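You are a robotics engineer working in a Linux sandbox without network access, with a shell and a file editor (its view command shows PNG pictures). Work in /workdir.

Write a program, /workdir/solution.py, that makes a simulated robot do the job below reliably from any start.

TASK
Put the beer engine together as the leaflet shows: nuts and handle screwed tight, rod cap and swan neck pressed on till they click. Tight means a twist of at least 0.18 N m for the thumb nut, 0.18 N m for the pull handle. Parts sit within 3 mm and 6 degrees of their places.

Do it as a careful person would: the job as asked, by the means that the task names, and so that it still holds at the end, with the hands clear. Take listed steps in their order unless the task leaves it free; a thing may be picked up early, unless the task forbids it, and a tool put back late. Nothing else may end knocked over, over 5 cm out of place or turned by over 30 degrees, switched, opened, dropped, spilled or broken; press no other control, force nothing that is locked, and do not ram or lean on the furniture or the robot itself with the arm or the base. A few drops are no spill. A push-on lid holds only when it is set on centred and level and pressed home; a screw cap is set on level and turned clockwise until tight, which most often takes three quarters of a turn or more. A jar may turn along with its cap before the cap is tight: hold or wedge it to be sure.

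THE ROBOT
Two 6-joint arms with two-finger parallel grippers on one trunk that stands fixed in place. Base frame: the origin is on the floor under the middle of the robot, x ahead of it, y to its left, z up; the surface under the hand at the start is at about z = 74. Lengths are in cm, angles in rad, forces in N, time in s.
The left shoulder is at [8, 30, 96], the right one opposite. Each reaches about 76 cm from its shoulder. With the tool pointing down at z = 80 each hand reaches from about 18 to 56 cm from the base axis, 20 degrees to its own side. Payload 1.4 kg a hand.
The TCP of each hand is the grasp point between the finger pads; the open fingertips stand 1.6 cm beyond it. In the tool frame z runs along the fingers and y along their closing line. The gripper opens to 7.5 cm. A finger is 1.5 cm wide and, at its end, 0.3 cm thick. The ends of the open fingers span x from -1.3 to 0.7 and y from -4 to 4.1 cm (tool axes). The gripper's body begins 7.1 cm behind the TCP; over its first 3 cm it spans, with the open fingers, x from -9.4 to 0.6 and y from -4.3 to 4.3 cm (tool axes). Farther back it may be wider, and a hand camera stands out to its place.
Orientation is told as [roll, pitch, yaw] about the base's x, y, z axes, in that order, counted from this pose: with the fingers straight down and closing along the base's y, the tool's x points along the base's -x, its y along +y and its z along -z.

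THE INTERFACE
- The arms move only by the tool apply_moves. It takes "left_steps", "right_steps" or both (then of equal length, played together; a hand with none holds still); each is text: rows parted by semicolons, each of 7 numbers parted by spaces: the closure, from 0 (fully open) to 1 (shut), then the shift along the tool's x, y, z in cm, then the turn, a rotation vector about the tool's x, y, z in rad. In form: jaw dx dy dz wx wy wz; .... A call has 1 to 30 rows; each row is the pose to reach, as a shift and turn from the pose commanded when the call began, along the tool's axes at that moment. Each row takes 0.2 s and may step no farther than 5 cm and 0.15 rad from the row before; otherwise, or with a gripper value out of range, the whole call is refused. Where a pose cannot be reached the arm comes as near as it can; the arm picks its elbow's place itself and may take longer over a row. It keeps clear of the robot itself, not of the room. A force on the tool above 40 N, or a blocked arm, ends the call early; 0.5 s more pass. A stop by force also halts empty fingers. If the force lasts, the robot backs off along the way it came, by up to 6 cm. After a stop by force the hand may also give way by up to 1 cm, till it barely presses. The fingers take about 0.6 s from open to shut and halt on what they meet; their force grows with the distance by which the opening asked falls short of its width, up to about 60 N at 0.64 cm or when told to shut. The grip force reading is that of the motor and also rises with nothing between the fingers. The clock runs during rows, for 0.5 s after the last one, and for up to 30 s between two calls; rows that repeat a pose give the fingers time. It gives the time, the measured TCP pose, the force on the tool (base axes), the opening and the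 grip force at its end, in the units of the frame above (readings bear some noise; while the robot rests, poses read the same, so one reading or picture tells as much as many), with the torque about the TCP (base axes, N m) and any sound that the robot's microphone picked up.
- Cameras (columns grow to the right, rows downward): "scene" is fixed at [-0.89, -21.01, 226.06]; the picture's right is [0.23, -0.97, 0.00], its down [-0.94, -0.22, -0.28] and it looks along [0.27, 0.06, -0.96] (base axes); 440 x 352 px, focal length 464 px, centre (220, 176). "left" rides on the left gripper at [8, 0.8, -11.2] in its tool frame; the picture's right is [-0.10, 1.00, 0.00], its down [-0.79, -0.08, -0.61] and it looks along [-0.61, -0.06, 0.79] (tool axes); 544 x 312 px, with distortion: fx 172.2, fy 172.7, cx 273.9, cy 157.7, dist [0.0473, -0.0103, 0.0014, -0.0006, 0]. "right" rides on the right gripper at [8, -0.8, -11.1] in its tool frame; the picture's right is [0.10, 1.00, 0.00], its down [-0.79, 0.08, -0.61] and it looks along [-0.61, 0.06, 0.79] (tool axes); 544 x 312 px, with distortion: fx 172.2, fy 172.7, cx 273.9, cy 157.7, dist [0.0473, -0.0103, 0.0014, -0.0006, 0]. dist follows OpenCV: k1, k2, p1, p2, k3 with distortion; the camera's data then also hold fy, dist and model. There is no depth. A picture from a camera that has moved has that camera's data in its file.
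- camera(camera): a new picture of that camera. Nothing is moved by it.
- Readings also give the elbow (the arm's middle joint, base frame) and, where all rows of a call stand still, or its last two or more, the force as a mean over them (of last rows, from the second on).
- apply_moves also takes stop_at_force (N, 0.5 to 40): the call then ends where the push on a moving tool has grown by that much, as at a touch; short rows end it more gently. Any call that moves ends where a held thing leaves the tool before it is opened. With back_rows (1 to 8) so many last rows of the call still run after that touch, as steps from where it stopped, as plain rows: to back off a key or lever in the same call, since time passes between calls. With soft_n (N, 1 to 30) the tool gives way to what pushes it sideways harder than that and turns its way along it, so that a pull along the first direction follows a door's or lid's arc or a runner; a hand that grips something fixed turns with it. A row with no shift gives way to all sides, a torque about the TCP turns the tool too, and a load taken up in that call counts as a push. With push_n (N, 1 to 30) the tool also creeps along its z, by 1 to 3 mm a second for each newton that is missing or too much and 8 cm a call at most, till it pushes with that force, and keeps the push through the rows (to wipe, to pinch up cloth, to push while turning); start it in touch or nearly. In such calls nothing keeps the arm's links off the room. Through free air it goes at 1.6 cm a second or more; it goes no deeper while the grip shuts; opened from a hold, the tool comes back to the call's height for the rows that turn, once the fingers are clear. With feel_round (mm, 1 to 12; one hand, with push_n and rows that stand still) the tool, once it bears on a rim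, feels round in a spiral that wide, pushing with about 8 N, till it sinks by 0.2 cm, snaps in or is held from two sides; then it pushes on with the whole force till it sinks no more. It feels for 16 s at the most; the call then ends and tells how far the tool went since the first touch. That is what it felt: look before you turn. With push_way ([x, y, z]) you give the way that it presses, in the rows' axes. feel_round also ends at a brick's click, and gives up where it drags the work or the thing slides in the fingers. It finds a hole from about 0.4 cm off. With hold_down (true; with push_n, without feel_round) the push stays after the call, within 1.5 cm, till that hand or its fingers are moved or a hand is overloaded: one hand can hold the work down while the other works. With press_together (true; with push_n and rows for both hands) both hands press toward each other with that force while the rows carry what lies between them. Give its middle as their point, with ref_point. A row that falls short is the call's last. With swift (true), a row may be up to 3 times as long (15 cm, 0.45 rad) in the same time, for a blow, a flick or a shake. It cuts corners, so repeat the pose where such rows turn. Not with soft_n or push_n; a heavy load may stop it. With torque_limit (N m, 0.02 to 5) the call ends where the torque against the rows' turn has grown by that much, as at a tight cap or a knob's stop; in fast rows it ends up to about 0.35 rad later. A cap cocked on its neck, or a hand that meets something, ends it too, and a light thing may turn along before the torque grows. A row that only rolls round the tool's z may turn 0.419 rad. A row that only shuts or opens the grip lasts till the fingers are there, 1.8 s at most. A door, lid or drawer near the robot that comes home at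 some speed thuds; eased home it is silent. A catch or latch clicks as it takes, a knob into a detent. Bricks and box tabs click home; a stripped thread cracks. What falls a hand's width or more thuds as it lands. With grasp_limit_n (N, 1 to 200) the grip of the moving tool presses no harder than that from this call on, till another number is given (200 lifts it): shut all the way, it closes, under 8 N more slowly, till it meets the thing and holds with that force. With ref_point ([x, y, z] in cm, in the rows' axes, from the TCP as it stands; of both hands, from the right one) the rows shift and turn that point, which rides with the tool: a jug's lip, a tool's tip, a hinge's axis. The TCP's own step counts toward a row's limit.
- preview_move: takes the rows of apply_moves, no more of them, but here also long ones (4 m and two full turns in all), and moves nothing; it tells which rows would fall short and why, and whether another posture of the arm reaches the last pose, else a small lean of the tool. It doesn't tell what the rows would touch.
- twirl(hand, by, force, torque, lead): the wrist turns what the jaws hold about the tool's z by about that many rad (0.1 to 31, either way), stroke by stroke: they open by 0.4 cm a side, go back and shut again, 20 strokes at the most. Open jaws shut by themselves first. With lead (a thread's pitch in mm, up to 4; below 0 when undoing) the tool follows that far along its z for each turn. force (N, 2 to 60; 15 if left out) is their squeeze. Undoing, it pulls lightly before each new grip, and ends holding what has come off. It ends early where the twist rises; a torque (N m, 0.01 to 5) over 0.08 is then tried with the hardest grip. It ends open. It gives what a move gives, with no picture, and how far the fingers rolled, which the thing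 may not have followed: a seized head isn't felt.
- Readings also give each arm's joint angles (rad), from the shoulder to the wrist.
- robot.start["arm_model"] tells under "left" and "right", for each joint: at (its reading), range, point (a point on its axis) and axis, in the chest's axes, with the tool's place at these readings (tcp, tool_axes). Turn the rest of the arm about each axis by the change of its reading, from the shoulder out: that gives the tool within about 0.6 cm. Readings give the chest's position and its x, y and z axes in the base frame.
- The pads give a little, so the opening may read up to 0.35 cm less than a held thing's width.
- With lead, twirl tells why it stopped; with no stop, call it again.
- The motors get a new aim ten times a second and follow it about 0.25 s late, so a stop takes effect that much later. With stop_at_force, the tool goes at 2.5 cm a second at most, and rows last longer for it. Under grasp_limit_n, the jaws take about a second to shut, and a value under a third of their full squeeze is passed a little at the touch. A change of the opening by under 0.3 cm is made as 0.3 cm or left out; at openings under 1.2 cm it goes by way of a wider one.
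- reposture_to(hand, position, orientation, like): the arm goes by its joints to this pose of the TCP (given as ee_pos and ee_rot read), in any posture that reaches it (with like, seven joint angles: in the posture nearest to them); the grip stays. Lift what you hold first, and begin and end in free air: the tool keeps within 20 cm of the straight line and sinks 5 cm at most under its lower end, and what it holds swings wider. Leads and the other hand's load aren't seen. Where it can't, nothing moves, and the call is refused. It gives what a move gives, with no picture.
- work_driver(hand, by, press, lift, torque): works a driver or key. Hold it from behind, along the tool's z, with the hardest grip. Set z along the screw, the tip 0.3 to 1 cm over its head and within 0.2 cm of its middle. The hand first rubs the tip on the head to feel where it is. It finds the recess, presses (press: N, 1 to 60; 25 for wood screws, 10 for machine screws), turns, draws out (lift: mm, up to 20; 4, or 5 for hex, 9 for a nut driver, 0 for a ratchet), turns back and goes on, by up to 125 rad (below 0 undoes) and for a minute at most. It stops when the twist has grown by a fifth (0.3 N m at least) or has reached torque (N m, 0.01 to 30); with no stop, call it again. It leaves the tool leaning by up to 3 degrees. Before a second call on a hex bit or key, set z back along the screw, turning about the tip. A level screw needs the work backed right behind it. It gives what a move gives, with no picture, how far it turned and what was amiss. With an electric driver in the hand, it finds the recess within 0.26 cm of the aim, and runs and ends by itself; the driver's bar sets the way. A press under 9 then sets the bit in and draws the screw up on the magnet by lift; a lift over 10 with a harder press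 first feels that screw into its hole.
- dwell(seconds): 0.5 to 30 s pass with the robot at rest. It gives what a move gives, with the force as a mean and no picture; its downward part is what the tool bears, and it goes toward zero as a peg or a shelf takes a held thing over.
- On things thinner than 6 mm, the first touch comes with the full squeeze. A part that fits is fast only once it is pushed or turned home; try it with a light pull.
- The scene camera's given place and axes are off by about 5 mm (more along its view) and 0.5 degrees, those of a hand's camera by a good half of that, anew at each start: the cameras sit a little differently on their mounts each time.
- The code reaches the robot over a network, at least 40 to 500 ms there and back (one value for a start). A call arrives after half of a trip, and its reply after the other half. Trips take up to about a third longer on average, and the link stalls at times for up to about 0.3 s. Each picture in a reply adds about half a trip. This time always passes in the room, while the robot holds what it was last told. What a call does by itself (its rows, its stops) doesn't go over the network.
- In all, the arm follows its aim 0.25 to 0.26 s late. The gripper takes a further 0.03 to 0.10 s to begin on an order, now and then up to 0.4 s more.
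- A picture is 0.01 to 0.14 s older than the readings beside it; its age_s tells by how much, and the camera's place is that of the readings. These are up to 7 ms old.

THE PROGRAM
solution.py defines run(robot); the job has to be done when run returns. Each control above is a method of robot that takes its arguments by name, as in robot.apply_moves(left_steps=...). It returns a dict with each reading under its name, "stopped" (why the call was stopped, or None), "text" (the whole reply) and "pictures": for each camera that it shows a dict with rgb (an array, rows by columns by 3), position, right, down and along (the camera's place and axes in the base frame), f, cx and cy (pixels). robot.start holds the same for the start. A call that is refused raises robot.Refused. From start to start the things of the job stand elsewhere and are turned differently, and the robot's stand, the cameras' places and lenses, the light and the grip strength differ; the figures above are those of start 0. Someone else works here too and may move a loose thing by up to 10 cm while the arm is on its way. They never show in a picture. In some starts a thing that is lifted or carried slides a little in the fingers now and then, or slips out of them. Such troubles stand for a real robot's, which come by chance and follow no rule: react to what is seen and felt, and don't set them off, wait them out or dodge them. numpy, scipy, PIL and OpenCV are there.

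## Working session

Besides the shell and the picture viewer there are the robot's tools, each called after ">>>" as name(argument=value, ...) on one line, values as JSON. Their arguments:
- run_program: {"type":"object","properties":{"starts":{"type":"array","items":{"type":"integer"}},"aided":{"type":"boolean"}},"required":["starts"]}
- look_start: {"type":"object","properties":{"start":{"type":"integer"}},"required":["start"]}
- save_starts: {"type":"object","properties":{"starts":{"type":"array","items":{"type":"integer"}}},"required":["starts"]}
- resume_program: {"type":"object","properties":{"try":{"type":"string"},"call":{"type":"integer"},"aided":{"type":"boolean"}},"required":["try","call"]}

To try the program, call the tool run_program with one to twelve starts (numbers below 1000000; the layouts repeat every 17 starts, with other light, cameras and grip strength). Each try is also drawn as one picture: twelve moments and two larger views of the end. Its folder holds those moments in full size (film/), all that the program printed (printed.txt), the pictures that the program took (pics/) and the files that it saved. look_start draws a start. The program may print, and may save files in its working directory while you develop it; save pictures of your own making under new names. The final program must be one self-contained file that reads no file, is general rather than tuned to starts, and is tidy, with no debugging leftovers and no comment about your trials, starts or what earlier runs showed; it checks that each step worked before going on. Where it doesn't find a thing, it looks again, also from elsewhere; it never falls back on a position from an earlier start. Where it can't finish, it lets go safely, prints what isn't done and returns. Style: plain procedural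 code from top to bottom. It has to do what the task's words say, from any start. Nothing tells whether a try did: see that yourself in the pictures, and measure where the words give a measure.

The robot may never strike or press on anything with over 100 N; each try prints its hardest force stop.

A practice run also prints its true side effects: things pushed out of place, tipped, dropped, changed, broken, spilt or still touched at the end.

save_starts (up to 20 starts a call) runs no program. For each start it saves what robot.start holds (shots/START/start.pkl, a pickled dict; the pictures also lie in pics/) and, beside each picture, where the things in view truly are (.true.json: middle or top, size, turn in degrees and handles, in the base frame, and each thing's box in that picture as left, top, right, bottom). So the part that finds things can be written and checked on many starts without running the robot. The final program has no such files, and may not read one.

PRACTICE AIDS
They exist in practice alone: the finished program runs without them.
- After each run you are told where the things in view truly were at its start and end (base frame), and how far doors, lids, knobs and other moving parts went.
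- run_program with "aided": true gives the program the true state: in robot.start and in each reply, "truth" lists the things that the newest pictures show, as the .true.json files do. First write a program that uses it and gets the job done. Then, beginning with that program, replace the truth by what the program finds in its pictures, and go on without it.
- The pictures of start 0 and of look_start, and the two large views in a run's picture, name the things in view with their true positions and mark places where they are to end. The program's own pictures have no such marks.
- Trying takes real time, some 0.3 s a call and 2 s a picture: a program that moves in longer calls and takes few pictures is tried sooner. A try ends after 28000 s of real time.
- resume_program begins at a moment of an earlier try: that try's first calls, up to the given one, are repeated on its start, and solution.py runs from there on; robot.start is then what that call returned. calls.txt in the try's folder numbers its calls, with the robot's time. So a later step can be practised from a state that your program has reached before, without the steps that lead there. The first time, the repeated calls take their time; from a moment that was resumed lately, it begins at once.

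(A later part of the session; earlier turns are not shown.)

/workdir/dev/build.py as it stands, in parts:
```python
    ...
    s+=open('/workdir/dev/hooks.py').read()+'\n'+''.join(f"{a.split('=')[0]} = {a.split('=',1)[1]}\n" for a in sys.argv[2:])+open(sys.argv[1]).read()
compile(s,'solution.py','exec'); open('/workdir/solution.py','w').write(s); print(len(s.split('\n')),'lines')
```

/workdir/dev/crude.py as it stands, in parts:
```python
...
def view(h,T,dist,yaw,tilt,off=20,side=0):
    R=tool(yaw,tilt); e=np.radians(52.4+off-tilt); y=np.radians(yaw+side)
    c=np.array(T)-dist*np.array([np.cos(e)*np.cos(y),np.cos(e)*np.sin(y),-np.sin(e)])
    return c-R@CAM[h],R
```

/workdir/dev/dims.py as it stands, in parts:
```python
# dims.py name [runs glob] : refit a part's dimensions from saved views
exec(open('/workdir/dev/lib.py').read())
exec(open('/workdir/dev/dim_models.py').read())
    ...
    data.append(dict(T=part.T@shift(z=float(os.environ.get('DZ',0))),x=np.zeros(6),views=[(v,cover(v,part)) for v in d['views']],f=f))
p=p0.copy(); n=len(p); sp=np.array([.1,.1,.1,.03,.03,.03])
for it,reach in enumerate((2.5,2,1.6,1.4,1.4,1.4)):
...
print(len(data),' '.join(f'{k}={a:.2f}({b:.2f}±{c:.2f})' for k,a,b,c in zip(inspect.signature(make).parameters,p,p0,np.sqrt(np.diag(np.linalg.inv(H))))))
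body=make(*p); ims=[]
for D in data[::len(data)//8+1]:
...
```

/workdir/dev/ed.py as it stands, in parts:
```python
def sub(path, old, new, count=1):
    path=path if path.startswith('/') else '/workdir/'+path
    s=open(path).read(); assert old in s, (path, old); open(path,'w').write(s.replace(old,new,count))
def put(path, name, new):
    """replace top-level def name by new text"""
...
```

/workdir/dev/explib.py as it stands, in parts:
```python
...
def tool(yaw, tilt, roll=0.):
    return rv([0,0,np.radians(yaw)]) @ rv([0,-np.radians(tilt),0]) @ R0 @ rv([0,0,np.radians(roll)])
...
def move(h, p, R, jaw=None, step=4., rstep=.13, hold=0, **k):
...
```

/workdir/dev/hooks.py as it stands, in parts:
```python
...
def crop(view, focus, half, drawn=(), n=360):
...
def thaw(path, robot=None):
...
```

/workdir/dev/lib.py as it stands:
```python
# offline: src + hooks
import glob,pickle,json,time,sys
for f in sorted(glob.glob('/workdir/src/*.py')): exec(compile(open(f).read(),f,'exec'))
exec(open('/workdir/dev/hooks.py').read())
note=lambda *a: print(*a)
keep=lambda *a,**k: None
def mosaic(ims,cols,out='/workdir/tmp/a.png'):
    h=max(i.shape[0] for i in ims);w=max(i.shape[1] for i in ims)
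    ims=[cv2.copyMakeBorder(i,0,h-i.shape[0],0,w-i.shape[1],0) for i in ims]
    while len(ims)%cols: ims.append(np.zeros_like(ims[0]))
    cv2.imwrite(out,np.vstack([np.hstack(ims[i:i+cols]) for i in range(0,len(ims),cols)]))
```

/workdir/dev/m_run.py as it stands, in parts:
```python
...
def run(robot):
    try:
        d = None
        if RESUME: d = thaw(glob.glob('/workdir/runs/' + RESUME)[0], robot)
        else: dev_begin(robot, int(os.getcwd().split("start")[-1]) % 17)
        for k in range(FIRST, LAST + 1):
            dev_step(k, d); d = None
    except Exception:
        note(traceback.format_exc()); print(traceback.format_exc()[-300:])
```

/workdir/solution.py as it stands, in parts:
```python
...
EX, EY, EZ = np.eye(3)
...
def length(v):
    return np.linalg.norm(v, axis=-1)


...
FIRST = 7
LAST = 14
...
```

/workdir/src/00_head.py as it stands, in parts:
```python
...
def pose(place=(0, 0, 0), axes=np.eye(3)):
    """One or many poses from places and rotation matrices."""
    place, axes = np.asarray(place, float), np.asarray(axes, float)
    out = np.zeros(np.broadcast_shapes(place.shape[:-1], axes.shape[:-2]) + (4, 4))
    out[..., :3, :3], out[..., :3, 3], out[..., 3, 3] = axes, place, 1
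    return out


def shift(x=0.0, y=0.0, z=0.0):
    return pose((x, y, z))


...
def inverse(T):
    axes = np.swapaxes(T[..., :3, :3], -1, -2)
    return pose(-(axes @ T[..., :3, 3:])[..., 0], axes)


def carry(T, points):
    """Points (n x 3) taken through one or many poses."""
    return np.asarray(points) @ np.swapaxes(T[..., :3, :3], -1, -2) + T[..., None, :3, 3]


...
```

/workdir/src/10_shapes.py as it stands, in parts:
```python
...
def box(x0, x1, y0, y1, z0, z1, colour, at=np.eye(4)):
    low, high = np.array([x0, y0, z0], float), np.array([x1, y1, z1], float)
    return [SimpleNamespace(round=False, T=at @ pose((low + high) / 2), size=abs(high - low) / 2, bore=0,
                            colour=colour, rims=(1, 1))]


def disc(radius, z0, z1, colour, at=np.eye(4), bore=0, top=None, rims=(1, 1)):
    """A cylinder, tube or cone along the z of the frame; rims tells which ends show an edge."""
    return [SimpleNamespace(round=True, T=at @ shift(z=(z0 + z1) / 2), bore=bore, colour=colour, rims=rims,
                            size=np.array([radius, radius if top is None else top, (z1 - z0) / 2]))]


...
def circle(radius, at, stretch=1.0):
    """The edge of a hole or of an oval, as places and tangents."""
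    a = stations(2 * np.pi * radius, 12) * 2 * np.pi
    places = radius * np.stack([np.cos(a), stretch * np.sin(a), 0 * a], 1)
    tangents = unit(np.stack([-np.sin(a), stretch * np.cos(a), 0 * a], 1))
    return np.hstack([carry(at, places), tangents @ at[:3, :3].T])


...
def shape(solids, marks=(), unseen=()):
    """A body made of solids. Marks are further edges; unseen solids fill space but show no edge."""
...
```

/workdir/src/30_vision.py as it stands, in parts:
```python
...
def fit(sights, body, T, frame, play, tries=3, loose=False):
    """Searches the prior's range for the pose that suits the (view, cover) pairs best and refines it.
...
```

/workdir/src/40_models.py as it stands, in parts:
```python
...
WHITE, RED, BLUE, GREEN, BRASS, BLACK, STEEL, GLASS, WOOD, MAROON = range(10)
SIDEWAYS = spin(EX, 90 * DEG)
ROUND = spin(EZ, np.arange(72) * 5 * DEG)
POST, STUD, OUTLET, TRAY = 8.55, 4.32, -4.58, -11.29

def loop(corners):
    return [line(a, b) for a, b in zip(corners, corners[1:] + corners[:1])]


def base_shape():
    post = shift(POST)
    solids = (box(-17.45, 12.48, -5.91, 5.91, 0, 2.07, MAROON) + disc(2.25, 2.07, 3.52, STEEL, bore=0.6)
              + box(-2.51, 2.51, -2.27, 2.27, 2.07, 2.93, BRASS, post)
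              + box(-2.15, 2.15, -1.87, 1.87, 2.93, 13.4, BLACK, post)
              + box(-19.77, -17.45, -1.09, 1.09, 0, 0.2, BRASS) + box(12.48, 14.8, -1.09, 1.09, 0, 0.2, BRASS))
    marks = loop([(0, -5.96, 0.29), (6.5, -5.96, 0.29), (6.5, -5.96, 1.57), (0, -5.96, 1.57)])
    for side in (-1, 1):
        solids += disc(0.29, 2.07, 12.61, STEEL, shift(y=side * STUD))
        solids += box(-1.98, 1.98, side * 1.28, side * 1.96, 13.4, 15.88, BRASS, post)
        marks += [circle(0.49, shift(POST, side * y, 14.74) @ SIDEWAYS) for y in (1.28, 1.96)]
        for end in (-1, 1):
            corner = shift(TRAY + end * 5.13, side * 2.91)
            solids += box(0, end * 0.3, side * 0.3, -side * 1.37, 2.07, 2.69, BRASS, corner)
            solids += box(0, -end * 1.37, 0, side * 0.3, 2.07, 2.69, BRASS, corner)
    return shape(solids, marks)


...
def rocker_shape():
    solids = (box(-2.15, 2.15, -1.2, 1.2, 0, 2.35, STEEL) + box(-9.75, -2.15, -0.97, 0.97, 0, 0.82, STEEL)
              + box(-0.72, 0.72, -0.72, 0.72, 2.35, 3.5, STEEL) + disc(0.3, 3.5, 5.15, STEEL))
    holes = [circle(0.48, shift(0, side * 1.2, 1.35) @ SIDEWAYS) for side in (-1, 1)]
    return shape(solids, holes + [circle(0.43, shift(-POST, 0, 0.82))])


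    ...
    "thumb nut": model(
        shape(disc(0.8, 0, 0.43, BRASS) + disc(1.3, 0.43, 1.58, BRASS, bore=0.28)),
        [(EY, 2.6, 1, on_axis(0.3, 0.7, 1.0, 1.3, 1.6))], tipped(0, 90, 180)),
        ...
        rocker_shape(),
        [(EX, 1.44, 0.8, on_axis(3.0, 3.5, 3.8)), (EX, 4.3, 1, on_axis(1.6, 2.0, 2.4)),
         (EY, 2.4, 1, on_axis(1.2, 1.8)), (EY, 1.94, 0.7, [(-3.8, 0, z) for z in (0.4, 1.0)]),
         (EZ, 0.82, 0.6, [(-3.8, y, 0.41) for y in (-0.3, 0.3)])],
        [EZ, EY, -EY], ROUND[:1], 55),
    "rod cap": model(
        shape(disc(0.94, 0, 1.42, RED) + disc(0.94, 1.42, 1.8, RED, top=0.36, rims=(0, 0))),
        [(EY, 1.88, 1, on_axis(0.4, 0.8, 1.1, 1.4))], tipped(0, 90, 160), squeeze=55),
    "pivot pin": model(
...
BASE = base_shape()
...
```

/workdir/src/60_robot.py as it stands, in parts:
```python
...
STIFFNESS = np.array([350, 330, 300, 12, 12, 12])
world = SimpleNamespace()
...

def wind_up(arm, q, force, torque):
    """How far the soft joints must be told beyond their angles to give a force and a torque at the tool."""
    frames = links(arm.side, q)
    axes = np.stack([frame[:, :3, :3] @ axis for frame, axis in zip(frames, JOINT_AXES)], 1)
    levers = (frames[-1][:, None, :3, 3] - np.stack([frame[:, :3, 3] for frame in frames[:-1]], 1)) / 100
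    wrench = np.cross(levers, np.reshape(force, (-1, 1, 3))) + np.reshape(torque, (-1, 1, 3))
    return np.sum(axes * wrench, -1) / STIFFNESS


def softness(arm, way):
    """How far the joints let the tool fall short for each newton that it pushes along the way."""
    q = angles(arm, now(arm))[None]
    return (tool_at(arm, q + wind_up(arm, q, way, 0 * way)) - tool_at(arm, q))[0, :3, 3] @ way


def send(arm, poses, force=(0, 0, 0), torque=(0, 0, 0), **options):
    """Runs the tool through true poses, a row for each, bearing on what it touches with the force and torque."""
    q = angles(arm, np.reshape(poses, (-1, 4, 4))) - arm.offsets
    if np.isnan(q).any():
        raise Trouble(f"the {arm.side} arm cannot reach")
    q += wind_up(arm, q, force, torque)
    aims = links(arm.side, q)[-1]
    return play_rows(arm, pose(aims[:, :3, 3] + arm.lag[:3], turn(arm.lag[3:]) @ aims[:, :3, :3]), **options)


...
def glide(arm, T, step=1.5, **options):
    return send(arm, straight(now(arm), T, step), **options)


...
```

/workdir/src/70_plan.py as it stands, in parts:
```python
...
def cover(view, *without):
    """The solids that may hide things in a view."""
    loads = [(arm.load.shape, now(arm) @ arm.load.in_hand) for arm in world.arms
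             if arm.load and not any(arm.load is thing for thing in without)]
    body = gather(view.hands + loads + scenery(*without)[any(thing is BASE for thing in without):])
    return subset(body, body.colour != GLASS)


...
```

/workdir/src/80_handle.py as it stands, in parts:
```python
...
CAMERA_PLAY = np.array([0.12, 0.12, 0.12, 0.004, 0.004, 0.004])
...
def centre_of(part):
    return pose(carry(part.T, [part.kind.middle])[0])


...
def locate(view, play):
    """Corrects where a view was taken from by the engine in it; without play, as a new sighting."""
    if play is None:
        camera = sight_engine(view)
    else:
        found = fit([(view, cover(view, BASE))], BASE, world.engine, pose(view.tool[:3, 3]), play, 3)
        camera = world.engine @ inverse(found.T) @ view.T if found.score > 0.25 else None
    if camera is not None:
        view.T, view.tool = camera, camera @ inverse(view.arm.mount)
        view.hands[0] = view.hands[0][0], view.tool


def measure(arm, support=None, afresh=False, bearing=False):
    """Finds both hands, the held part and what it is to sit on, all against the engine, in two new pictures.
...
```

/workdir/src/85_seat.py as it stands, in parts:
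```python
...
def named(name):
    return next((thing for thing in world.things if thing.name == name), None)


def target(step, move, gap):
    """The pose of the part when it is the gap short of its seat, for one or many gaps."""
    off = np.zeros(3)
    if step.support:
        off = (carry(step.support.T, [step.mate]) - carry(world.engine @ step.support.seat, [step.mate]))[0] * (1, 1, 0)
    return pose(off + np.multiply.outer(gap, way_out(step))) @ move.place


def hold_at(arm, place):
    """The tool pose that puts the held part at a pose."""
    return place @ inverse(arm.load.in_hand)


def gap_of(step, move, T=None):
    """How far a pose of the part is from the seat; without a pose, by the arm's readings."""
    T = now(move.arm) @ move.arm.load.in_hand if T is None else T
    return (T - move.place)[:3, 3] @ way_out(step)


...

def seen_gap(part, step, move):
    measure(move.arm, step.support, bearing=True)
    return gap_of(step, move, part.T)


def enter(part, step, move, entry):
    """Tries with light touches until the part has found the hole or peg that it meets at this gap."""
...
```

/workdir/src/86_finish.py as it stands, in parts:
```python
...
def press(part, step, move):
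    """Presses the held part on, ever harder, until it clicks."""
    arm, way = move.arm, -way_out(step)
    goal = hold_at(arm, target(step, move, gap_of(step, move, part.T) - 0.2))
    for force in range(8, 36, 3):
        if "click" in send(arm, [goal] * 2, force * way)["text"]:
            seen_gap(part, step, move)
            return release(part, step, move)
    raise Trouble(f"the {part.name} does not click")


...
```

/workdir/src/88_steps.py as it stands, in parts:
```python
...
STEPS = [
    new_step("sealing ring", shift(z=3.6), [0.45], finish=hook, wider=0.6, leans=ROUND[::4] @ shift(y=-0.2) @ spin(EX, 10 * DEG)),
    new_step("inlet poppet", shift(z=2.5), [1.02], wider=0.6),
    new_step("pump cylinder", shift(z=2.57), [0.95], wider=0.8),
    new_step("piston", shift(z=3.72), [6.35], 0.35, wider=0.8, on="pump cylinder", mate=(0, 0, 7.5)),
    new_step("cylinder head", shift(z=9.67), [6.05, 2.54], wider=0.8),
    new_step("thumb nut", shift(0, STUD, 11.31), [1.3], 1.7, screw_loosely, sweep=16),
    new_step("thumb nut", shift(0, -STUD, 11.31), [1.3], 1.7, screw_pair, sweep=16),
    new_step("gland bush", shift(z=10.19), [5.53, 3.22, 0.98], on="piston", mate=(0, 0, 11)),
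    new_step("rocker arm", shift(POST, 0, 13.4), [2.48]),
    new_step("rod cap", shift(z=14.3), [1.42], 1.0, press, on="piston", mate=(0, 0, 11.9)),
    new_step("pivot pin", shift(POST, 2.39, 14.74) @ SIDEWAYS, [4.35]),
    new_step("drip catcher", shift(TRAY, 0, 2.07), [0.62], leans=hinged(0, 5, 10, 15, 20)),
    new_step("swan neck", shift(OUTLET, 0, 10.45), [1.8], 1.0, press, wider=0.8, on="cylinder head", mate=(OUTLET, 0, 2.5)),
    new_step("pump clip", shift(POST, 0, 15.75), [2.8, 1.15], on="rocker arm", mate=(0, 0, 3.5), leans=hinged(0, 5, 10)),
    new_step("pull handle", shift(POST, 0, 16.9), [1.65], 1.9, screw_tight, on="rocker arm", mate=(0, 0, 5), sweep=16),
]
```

View /workdir/tmp/a.png

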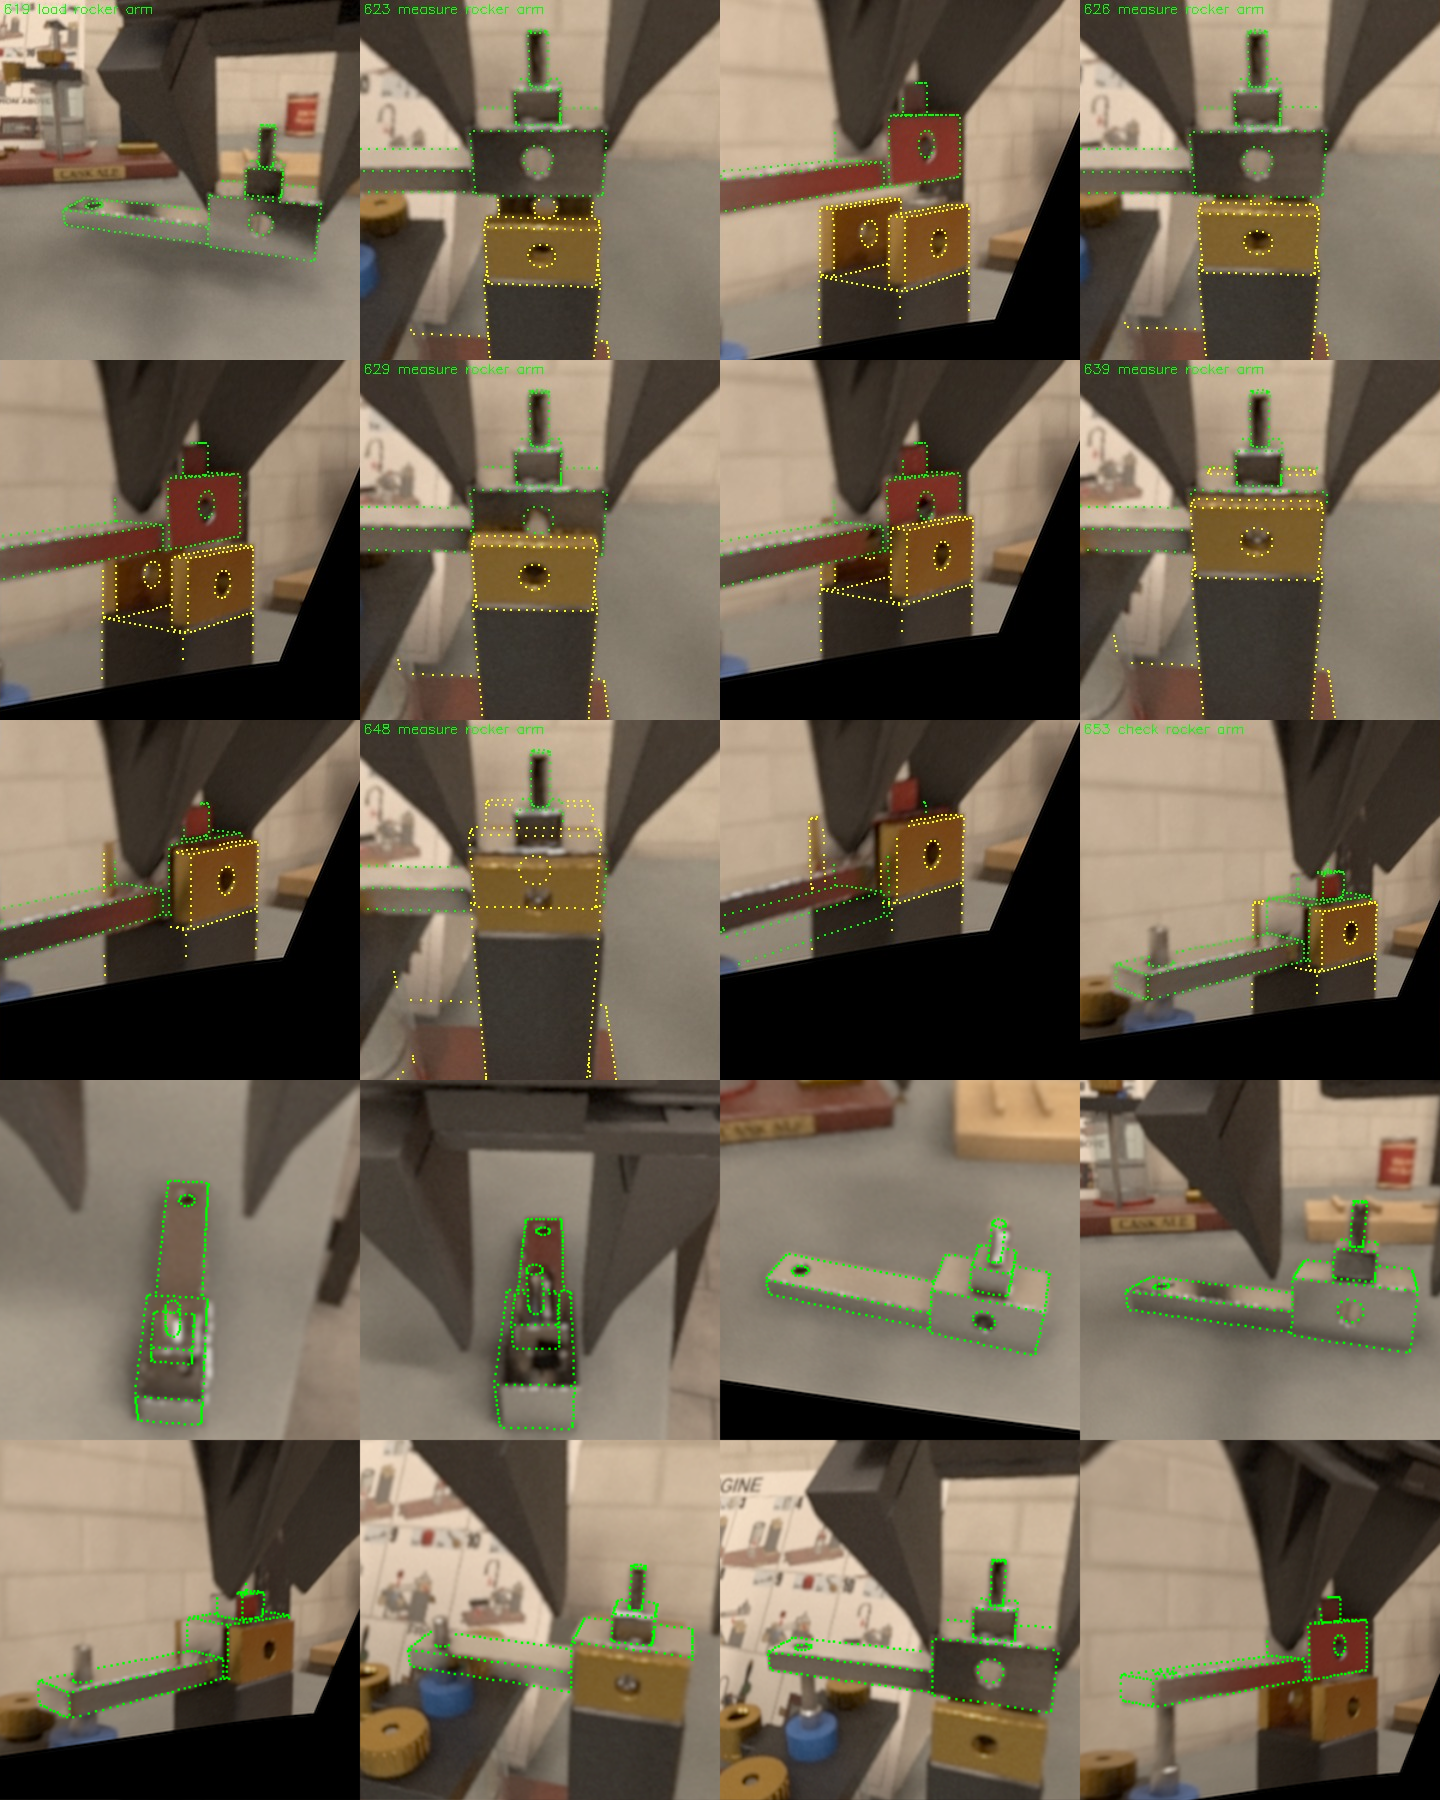

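```bash
cd /workdir && cat > dev/dims_base.py <<'E'
exec(open('/workdir/dev/lib.py').read())
def make(X,px,py,pt,cx,y0,y1,ct,hz,hr,st,sy,sr,bt,br,tx,tw,th):
    post = shift(X)
    solids = (box(-17.45, 12.48, -5.91, 5.91, 0, 2.07, MAROON) + disc(br, 2.07, bt, STEEL, bore=0.6)
              + box(-2.51, 2.51, -2.27, 2.27, 2.07, 2.93, BRASS, post) + box(-px, px, -py, py, 2.93, pt, BLACK, post))
    marks = loop([(0, -5.96, 0.29), (6.5, -5.96, 0.29), (6.5, -5.96, 1.57), (0, -5.96, 1.57)])
    for side in (-1, 1):
        solids += disc(sr, 2.07, st, STEEL, shift(y=side * sy))
        solids += box(-cx, cx, side * y0, side * y1, pt, ct, BRASS, post)
        marks += [circle(hr, shift(X, side * y, hz) @ SIDEWAYS) for y in (y0, y1)]
        for end in (-1, 1):
            corner = shift(tx + end * tw, side * th)
            solids += box(0, end * 0.3, side * 0.3, -side * 1.37, 2.07, 2.69, BRASS, corner)
            solids += box(0, -end * 1.37, 0, side * 0.3, 2.07, 2.69, BRASS, corner)
    return shape(solids, marks)
p0=np.array([POST,2.15,1.87,13.4,1.98,1.28,1.96,15.88,14.74,.49,12.61,STUD,.29,3.52,2.25,TRAY,5.13,2.91]); sd=np.full(len(p0),.1)
fs=sorted(f for g in sys.argv[1:] for f in glob.glob(f'/workdir/runs/{g}*/ck/*_v_measure*.pkl'))
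data=[]
for f in fs[::len(fs)//40+1]:
    d=thaw(f)
    for v in d['views']:
        cov=cover(v,BASE); r=fit([(v,cov)],BASE,world.engine,pose(v.tool[:3,3]),CAMERA_PLAY,1)
        if r.score>.36: data.append(dict(T=r.T,x=np.zeros(6),views=[(v,cov)],f=f))
s=open('/workdir/dev/dims.py').read(); s=s[s.index('p=p0.copy()'):s.index('body=make(*p); ims')]
exec(s.replace('sp=np.array([.1,.1,.1,.03,.03,.03])','sp=np.array([.3,.3,.3,.01,.01,.01])'))
E
time OMP_NUM_THREADS=1 python3 dev/dims_base.py 033 031 023; for n in 'gland bush' 'rod cap' 'thumb nut'; do OMP_NUM_THREADS=1 python3 dev/dims.py "$n" 033 031 025 | tail -1; done;  OMP_NUM_THREADS=1 python3 dev/dims.py "cylinder head" 023 | tail -1
```

```text
score 0.469
score 0.489
65 X=8.56(8.55±0.01) px=2.16(2.15±0.00) py=1.88(1.87±0.01) pt=13.39(13.40±0.01) cx=1.99(1.98±0.00) y0=1.29(1.28±0.01) y1=1.99(1.96±0.01) ct=15.92(15.88±0.01) hz=14.75(14.74±0.01) hr=0.49(0.49±0.01) st=12.66(12.61±0.02) sy=4.34(4.32±0.01) sr=0.30(0.29±0.00) bt=3.52(3.52±0.01) br=2.25(2.25±0.01) tx=-11.37(-11.29±0.01) tw=5.16(5.13±0.01) th=2.91(2.91±0.01)
20 r0=0.70(0.70±0.01) z0=0.99(0.98±0.02) r1=1.20(1.20±0.01) z1=2.18(2.19±0.01) b=0.46(0.52±0.03)
9 r=0.90(0.94±0.01) z0=1.46(1.42±0.03) r1=0.31(0.36±0.10) z1=1.80(1.80±0.03)
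29 r0=0.77(0.80±0.02) z0=0.49(0.43±0.02) r1=1.30(1.30±0.01) z1=1.57(1.58±0.01) b=0.26(0.28±0.03)
13 a=2.79(2.79±0.01) b=5.50(5.49±0.01) g=0.33(0.45±0.02) h=1.43(1.42±0.02) c=3.69(3.70±0.07) w=1.09(1.10±0.03) o=4.55(4.58±0.02) r=1.18(1.18±0.01) bo=0.59(0.62±0.02) o0=0.37(0.45±0.04) t=2.56(2.58±0.02) hr=0.77(0.75±0.02) s=4.32(4.32±0.02) sr=0.34(0.40±0.02) R=2.25(2.25±0.05)
real	0m11.107s
user	0m10.072s
sys	0m0.973s
```

```bash
cd /workdir && cat > tmp/t1.py <<'E'
exec(open('/workdir/dev/lib.py').read())
ims=[]
for f in [f for f in sorted(glob.glob('runs/033_start9/ck/*_v_*')) if 'measure' in f or 'check' in f][::3]:
    d=thaw(f); out=[]
    for name in ('cylinder head','thumb nut','piston','rocker arm'):
      for h in [t for t in world.things if t.name==name and t.placed]:
        r=fit([(v,cover(v,h)) for v in d['views']],h.shape,h.T,centre_of(h),(.1,.1,.15,.01,.01,.02),3,True)
        out.append(f'{name[:6]} {(inverse(world.engine)@r.T)[:3,3]} {r.score:.2f}')
        if name=='cylinder head': h.T=r.T
    print(f[-35:-4],*out)
    h=named('cylinder head')
    if len(ims)<8: ims+= [crop(v,carry(world.engine,[(0,-2,11.5)])[0],4,[(h.shape,h.T,cover(v,h))],450) for v in d['views']]
mosaic(ims,4)
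E
OMP_NUM_THREADS=1 python3 tmp/t1.py | cut -c1-250
```

```text
t9/ck/0519_v_measure_gland_bush cylind [0.05 0.02 9.8 ] 0.43 thumb  [-0.02  4.35 11.3 ] 0.41 thumb  [ 0.01 -4.32 11.38] 0.39 piston [0.02 0.2  3.83] 0.36
t9/ck/0529_v_measure_gland_bush cylind [0.06 0.03 9.79] 0.45 thumb  [-0.01  4.37 11.31] 0.39 thumb  [ 0.01 -4.3  11.38] 0.41 piston [0.04 0.14 3.85] 0.35
t9/ck/0541_v_measure_gland_bush cylind [0.06 0.02 9.79] 0.45 thumb  [-0.02  4.37 11.33] 0.39 thumb  [ 0.01 -4.3  11.37] 0.40 piston [0.1  0.04 3.9 ] 0.39
t9/ck/0554_v_measure_gland_bush cylind [0.06 0.03 9.78] 0.43 thumb  [-0.01  4.36 11.34] 0.32 thumb  [ 0.01 -4.3  11.38] 0.37 piston [0.1  0.01 3.86] 0.45
t9/ck/0572_v_measure_gland_bush cylind [0.07 0.03 9.76] 0.43 thumb  [ 0.    4.36 11.32] 0.31 thumb  [ 0.03 -4.27 11.38] 0.36 piston [ 0.07 -0.03  3.89] 0.43
art9/ck/0594_v_check_gland_bush cylind [0.04 0.04 9.79] 0.42 thumb  [-0.02  4.35 11.28] 0.34 thumb  [ 0.   -4.28 11.43] 0.41 piston [0.04 0.04 3.91] 0.41
t9/ck/0629_v_measure_rocker_arm cylind [-0.04  0.02  9.73] 0.45 thumb  [ 0.01  4.35 11.4 ] 0.42 thumb  [-0.05 -4.33 11.39] 0.56 piston [0.05 0.04 3.95] 0.39
art9/ck/0653_v_check_rocker_arm cylind [-0.04  0.03  9.71] 0.43 thumb  [-0.    4.35 11.39] 0.45 thumb  [-0.04 -4.32 11.39] 0.58 piston [-0.01  0.04  3.9 ] 0.40 rocker [ 8.53 -0.28 13.82] 0.32
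tart9/ck/0674_v_measure_rod_cap cylind [-0.02  0.1   9.74] 0.40 thumb  [-0.01  4.34 11.31] 0.29 thumb  [-0.06 -4.25 11.36] 0.36 piston [-0.01  0.06  3.84] 0.31 rocker [ 8.64 -0.16 13.69] 0.21
```

View /workdir/tmp/a.png

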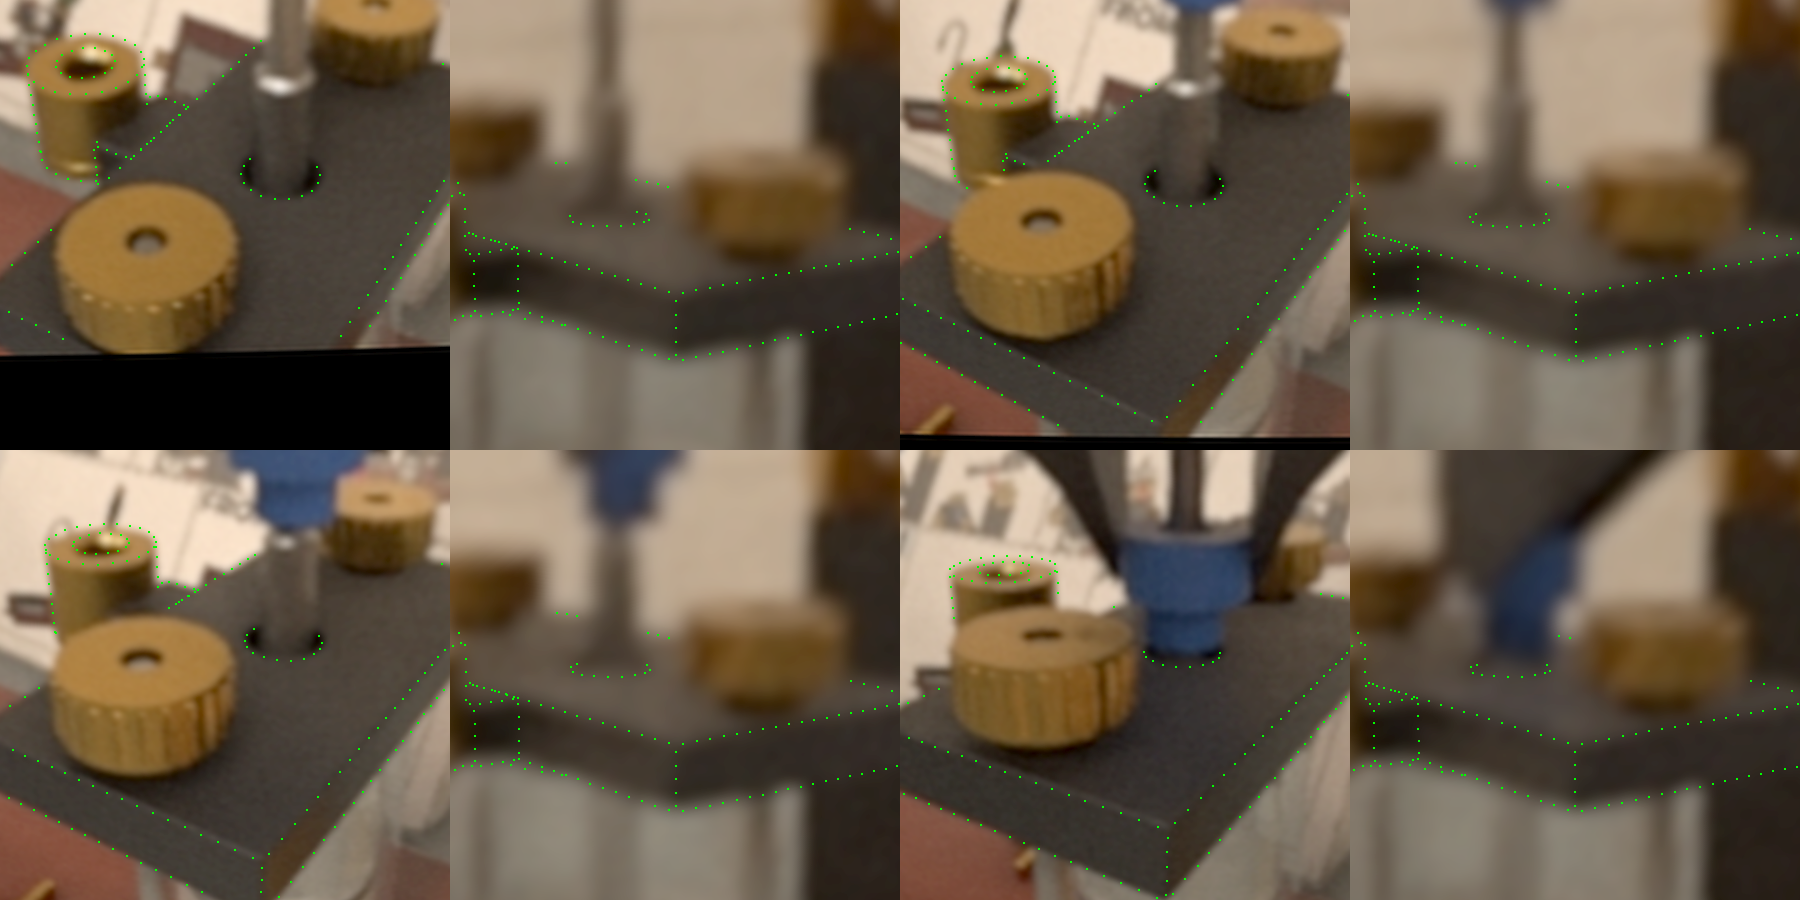

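```bash
cd /workdir && cat > tmp/e.py <<'E'
exec(open('/workdir/dev/ed.py').read())
m='src/40_models.py'
sub(m,'8.55, 4.32, -4.58, -11.29','8.55, 4.33, -4.57, -11.35')
sub(m,'disc(0.29, 2.07, 12.61','disc(0.3, 2.07, 12.65')
sub(m,'side * 1.28, side * 1.96, 13.4, 15.88','side * 1.29, side * 1.98, 13.4, 15.91')
sub(m,'for y in (1.28, 1.96)','for y in (1.29, 1.98)')
sub(m,'end * 5.13','end * 5.15')
sub(m,'box(-9.75, -2.15, -0.97, 0.97, 0, 0.82, STEEL)','box(-9.75, -2.15, -0.98, 0.98, 0, 0.88, STEEL)')
sub(m,'box(-0.72, 0.72, -0.72, 0.72, 2.35, 3.5, STEEL) + disc(0.3, 3.5, 5.15','box(-0.73, 0.73, -0.73, 0.73, 2.35, 3.49, STEEL) + disc(0.27, 3.49, 5.13')
sub(m,'circle(0.48, shift(0, side * 1.2, 1.35)','circle(0.46, shift(0, side * 1.2, 1.33)')
sub(m,'circle(0.43, shift(-POST, 0, 0.82))','circle(0.39, shift(-POST, 0, 0.88))')
sub(m,'(EY, 1.94, 0.7','(EY, 1.96, 0.7'); sub(m,'(EZ, 0.82, 0.6, [(-3.8, y, 0.41)','(EZ, 0.88, 0.6, [(-3.8, y, 0.44)'); sub(m,'(EX, 1.44, 0.8','(EX, 1.46, 0.8')
sub(m,'disc(0.8, 0, 0.43, BRASS) + disc(1.3, 0.43,','disc(0.78, 0, 0.47, BRASS) + disc(1.3, 0.47,')
sub(m,'disc(0.94, 0, 1.42, RED) + disc(0.94, 1.42, 1.8','disc(0.92, 0, 1.45, RED) + disc(0.92, 1.45, 1.8'); sub(m,'(EY, 1.88, 1','(EY, 1.84, 1')
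s='src/88_steps.py'
sub(s,'shift(z=9.67), [6.05, 2.54]','shift(z=9.76), [6.0, 2.49]')
sub(s,'shift(z=3.72), [6.35]','shift(z=3.78), [6.3]')
sub(s,'shift(z=10.19), [5.53, 3.22, 0.98]','shift(z=10.32), [5.48, 3.18, 0.98]')
sub(s,'shift(POST, 0, 13.4), [2.48]','shift(POST, 0, 13.56), [2.35], 0.3')
sub(s,'shift(z=14.3), [1.42], 1.0','shift(z=14.62), [1.2], 0.8')
sub(s,'shift(OUTLET, 0, 10.45)','shift(OUTLET, 0, 10.54)')
sub(s,'shift(POST, 0, 15.75)','shift(POST, 0, 15.91)')
sub(s,'shift(POST, 0, 16.9)','shift(POST, 0, 17.05)')
sub('src/86_finish.py','''        if "click" in send(arm, [goal] * 2, force * way)["text"]:
            seen_gap(part, step, move)''','''        heard = send(arm, [goal] * 2, force * way)["text"].partition("heard:")[2]
        if "snap" in heard or "click" in heard:
            seen_gap(part, step, move)''')
put('src/85_seat.py','seen_gap','''def seen_gap(part, step, move):
    """Eases the push, which bends the arm, and measures the gap in new pictures."""
    if move.arm.bearing > 7:
        glide(move.arm, hold_at(move.arm, target(step, move, gap_of(step, move))))
    measure(move.arm, step.support, bearing=True)
    return gap_of(step, move, part.T)''')
sub('src/60_robot.py','''    q += wind_up(arm, q, force, torque)
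''','''    q += wind_up(arm, q, force)
    arm.bearing = length(np.reshape(force, (-1, 3))[-1])
''')
sub('src/60_robot.py','force=(0, 0, 0), torque=(0, 0, 0), **options','force=(0, 0, 0), **options')
sub('src/60_robot.py','with the force and torque.','with the force.')
sub('src/60_robot.py','def wind_up(arm, q, force, torque):','def wind_up(arm, q, force):')
sub('src/60_robot.py','to give a force and a torque at the tool','to give a force at the tool')
sub('src/60_robot.py','''    wrench = np.cross(levers, np.reshape(force, (-1, 1, 3))) + np.reshape(torque, (-1, 1, 3))
    return np.sum(axes * wrench, -1) / STIFFNESS''','''    return np.sum(axes * np.cross(levers, np.reshape(force, (-1, 1, 3))), -1) / STIFFNESS''')
sub('src/60_robot.py','wind_up(arm, q, way, 0 * way)','wind_up(arm, q, way)')
sub('src/80_handle.py','''        camera = world.engine @ inverse(found.T)''','''        if found.score < 0.3:
            found = fit([(view, cover(view, BASE))], BASE, world.engine, pose(view.tool[:3, 3]), 2.5 * play, 6)
        camera = world.engine @ inverse(found.T)''')
E
python3 tmp/e.py; ls runs/033_start9/ck | grep -v _v_; python3 dev/build.py dev/m_run.py RESUME="'033_start9/ck/0680_seated_9.pkl'" FIRST=9 LAST=14; python3 - <<'E'
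s=open('/workdir/solution.py').read()
s=s.replace("        for k in range(FIRST, LAST + 1):","        d['move'].place[2,3]+=.32; named('rocker arm').T=world.engine@STEPS[8].seat; named('cylinder head').T=world.engine@STEPS[4].seat\n        for t in world.things:\n            if t.placed: t.seat=next(s.seat for s in STEPS if s.name==t.name)\n        for k in range(FIRST, LAST + 1):")
open('/workdir/solution.py','w').write(s)
E
```

```text
0519_brought_7.pkl
0589_seated_7.pkl
0594_done_7.pkl
0623_brought_8.pkl
0648_seated_8.pkl
0653_done_8.pkl
0668_brought_9.pkl
0680_seated_9.pkl
1916 lines
```

>>> resume_program(try="033_start9", call=680, aided=true)

```text
start 9: the program ran to its end; ended at 1485 s after 221 calls; force stops 0; side effects: be clip is still touched; picture: runs/034_start9/film.png
truly, at the start (base frame, cm): inlet poppet middle [41.8, 34.7, 75.3], turned 56.0 degrees; sealing ring middle [54.5, -23.8, 77.0], turned -109.0 degrees; pump cylinder middle [45.7, 47.1, 77.7], turned -100.0 degrees; piston middle [35.9, 24.6, 80.0], turned -174.0 degrees; cylinder head middle [34.4, -21.4, 75.3], turned 64.0 degrees; gland bush middle [52.2, 8.4, 75.1], turned -81.0 degrees; rocker arm middle [32.6, -36.9, 76.6], turned 105.0 degrees; pivot pin middle [50.8, -31.0, 76.8], turned -109.0 degrees; drip catcher middle [44.6, 11.4, 75.0], turned 104.0 degrees; pump clip middle [61.0, -53.8, 78.2], turned -145.0 degrees; thumb nut middle [75.2, -20.8, 74.8], turned -41.0 degrees; thumb nut middle [47.8, -10.6, 74.8], turned -122.0 degrees; rod cap middle [39.2, 1.9, 74.9], turned -37.0 degrees; swan neck middle [63.2, 30.1, 82.6], turned -85.0 degrees; pull handle middle [51.9, -37.7, 85.5], turned -109.0 degrees; parts block middle [59.0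, 32.8, 75.0], turned -85.0 degrees
truly, at the end (base frame, cm): cylinder head middle [62.0, -1.1, 85.0], turned -90.0 degrees; rocker arm middle [62.0, -7.3, 90.2], turned -89.0 degrees; pivot pin middle [61.3, -11.1, 88.8], turned -90.0 degrees; pump clip middle [60.6, -11.4, 94.5], turned -89.0 degrees; thumb nut middle [66.3, -2.5, 86.2], turned 21.0 degrees; thumb nut middle [57.7, -2.5, 86.2], turned 174.0 degrees; rod cap middle [62.0, -2.5, 89.6], turned -60.0 degrees; swan neck middle [61.9, 5.2, 93.0], turned -88.0 degrees; pull handle middle [51.9, -37.7, 85.5], turned -109.0 degrees; peg board middle [52.4, -29.9, 75.7], turned -109.0 degrees; leaflet middle [81.7, 16.6, 87.3], turned -95.0 degrees; parts block middle [59.0, 33.0, 75.0], turned -85.0 degrees
ost recent call last):
  File "solution.py", line 1916, in run
    dev_step(k, d); d = None
    ~~~~~~~~^^^^^^
  File "<string>", line 51, in dev_step
  File "solution.py", line 1522, in insert
    raise Trouble(f"the {part.name} does not go home")
<run_path>.Trouble: the pump clip does not go home
```

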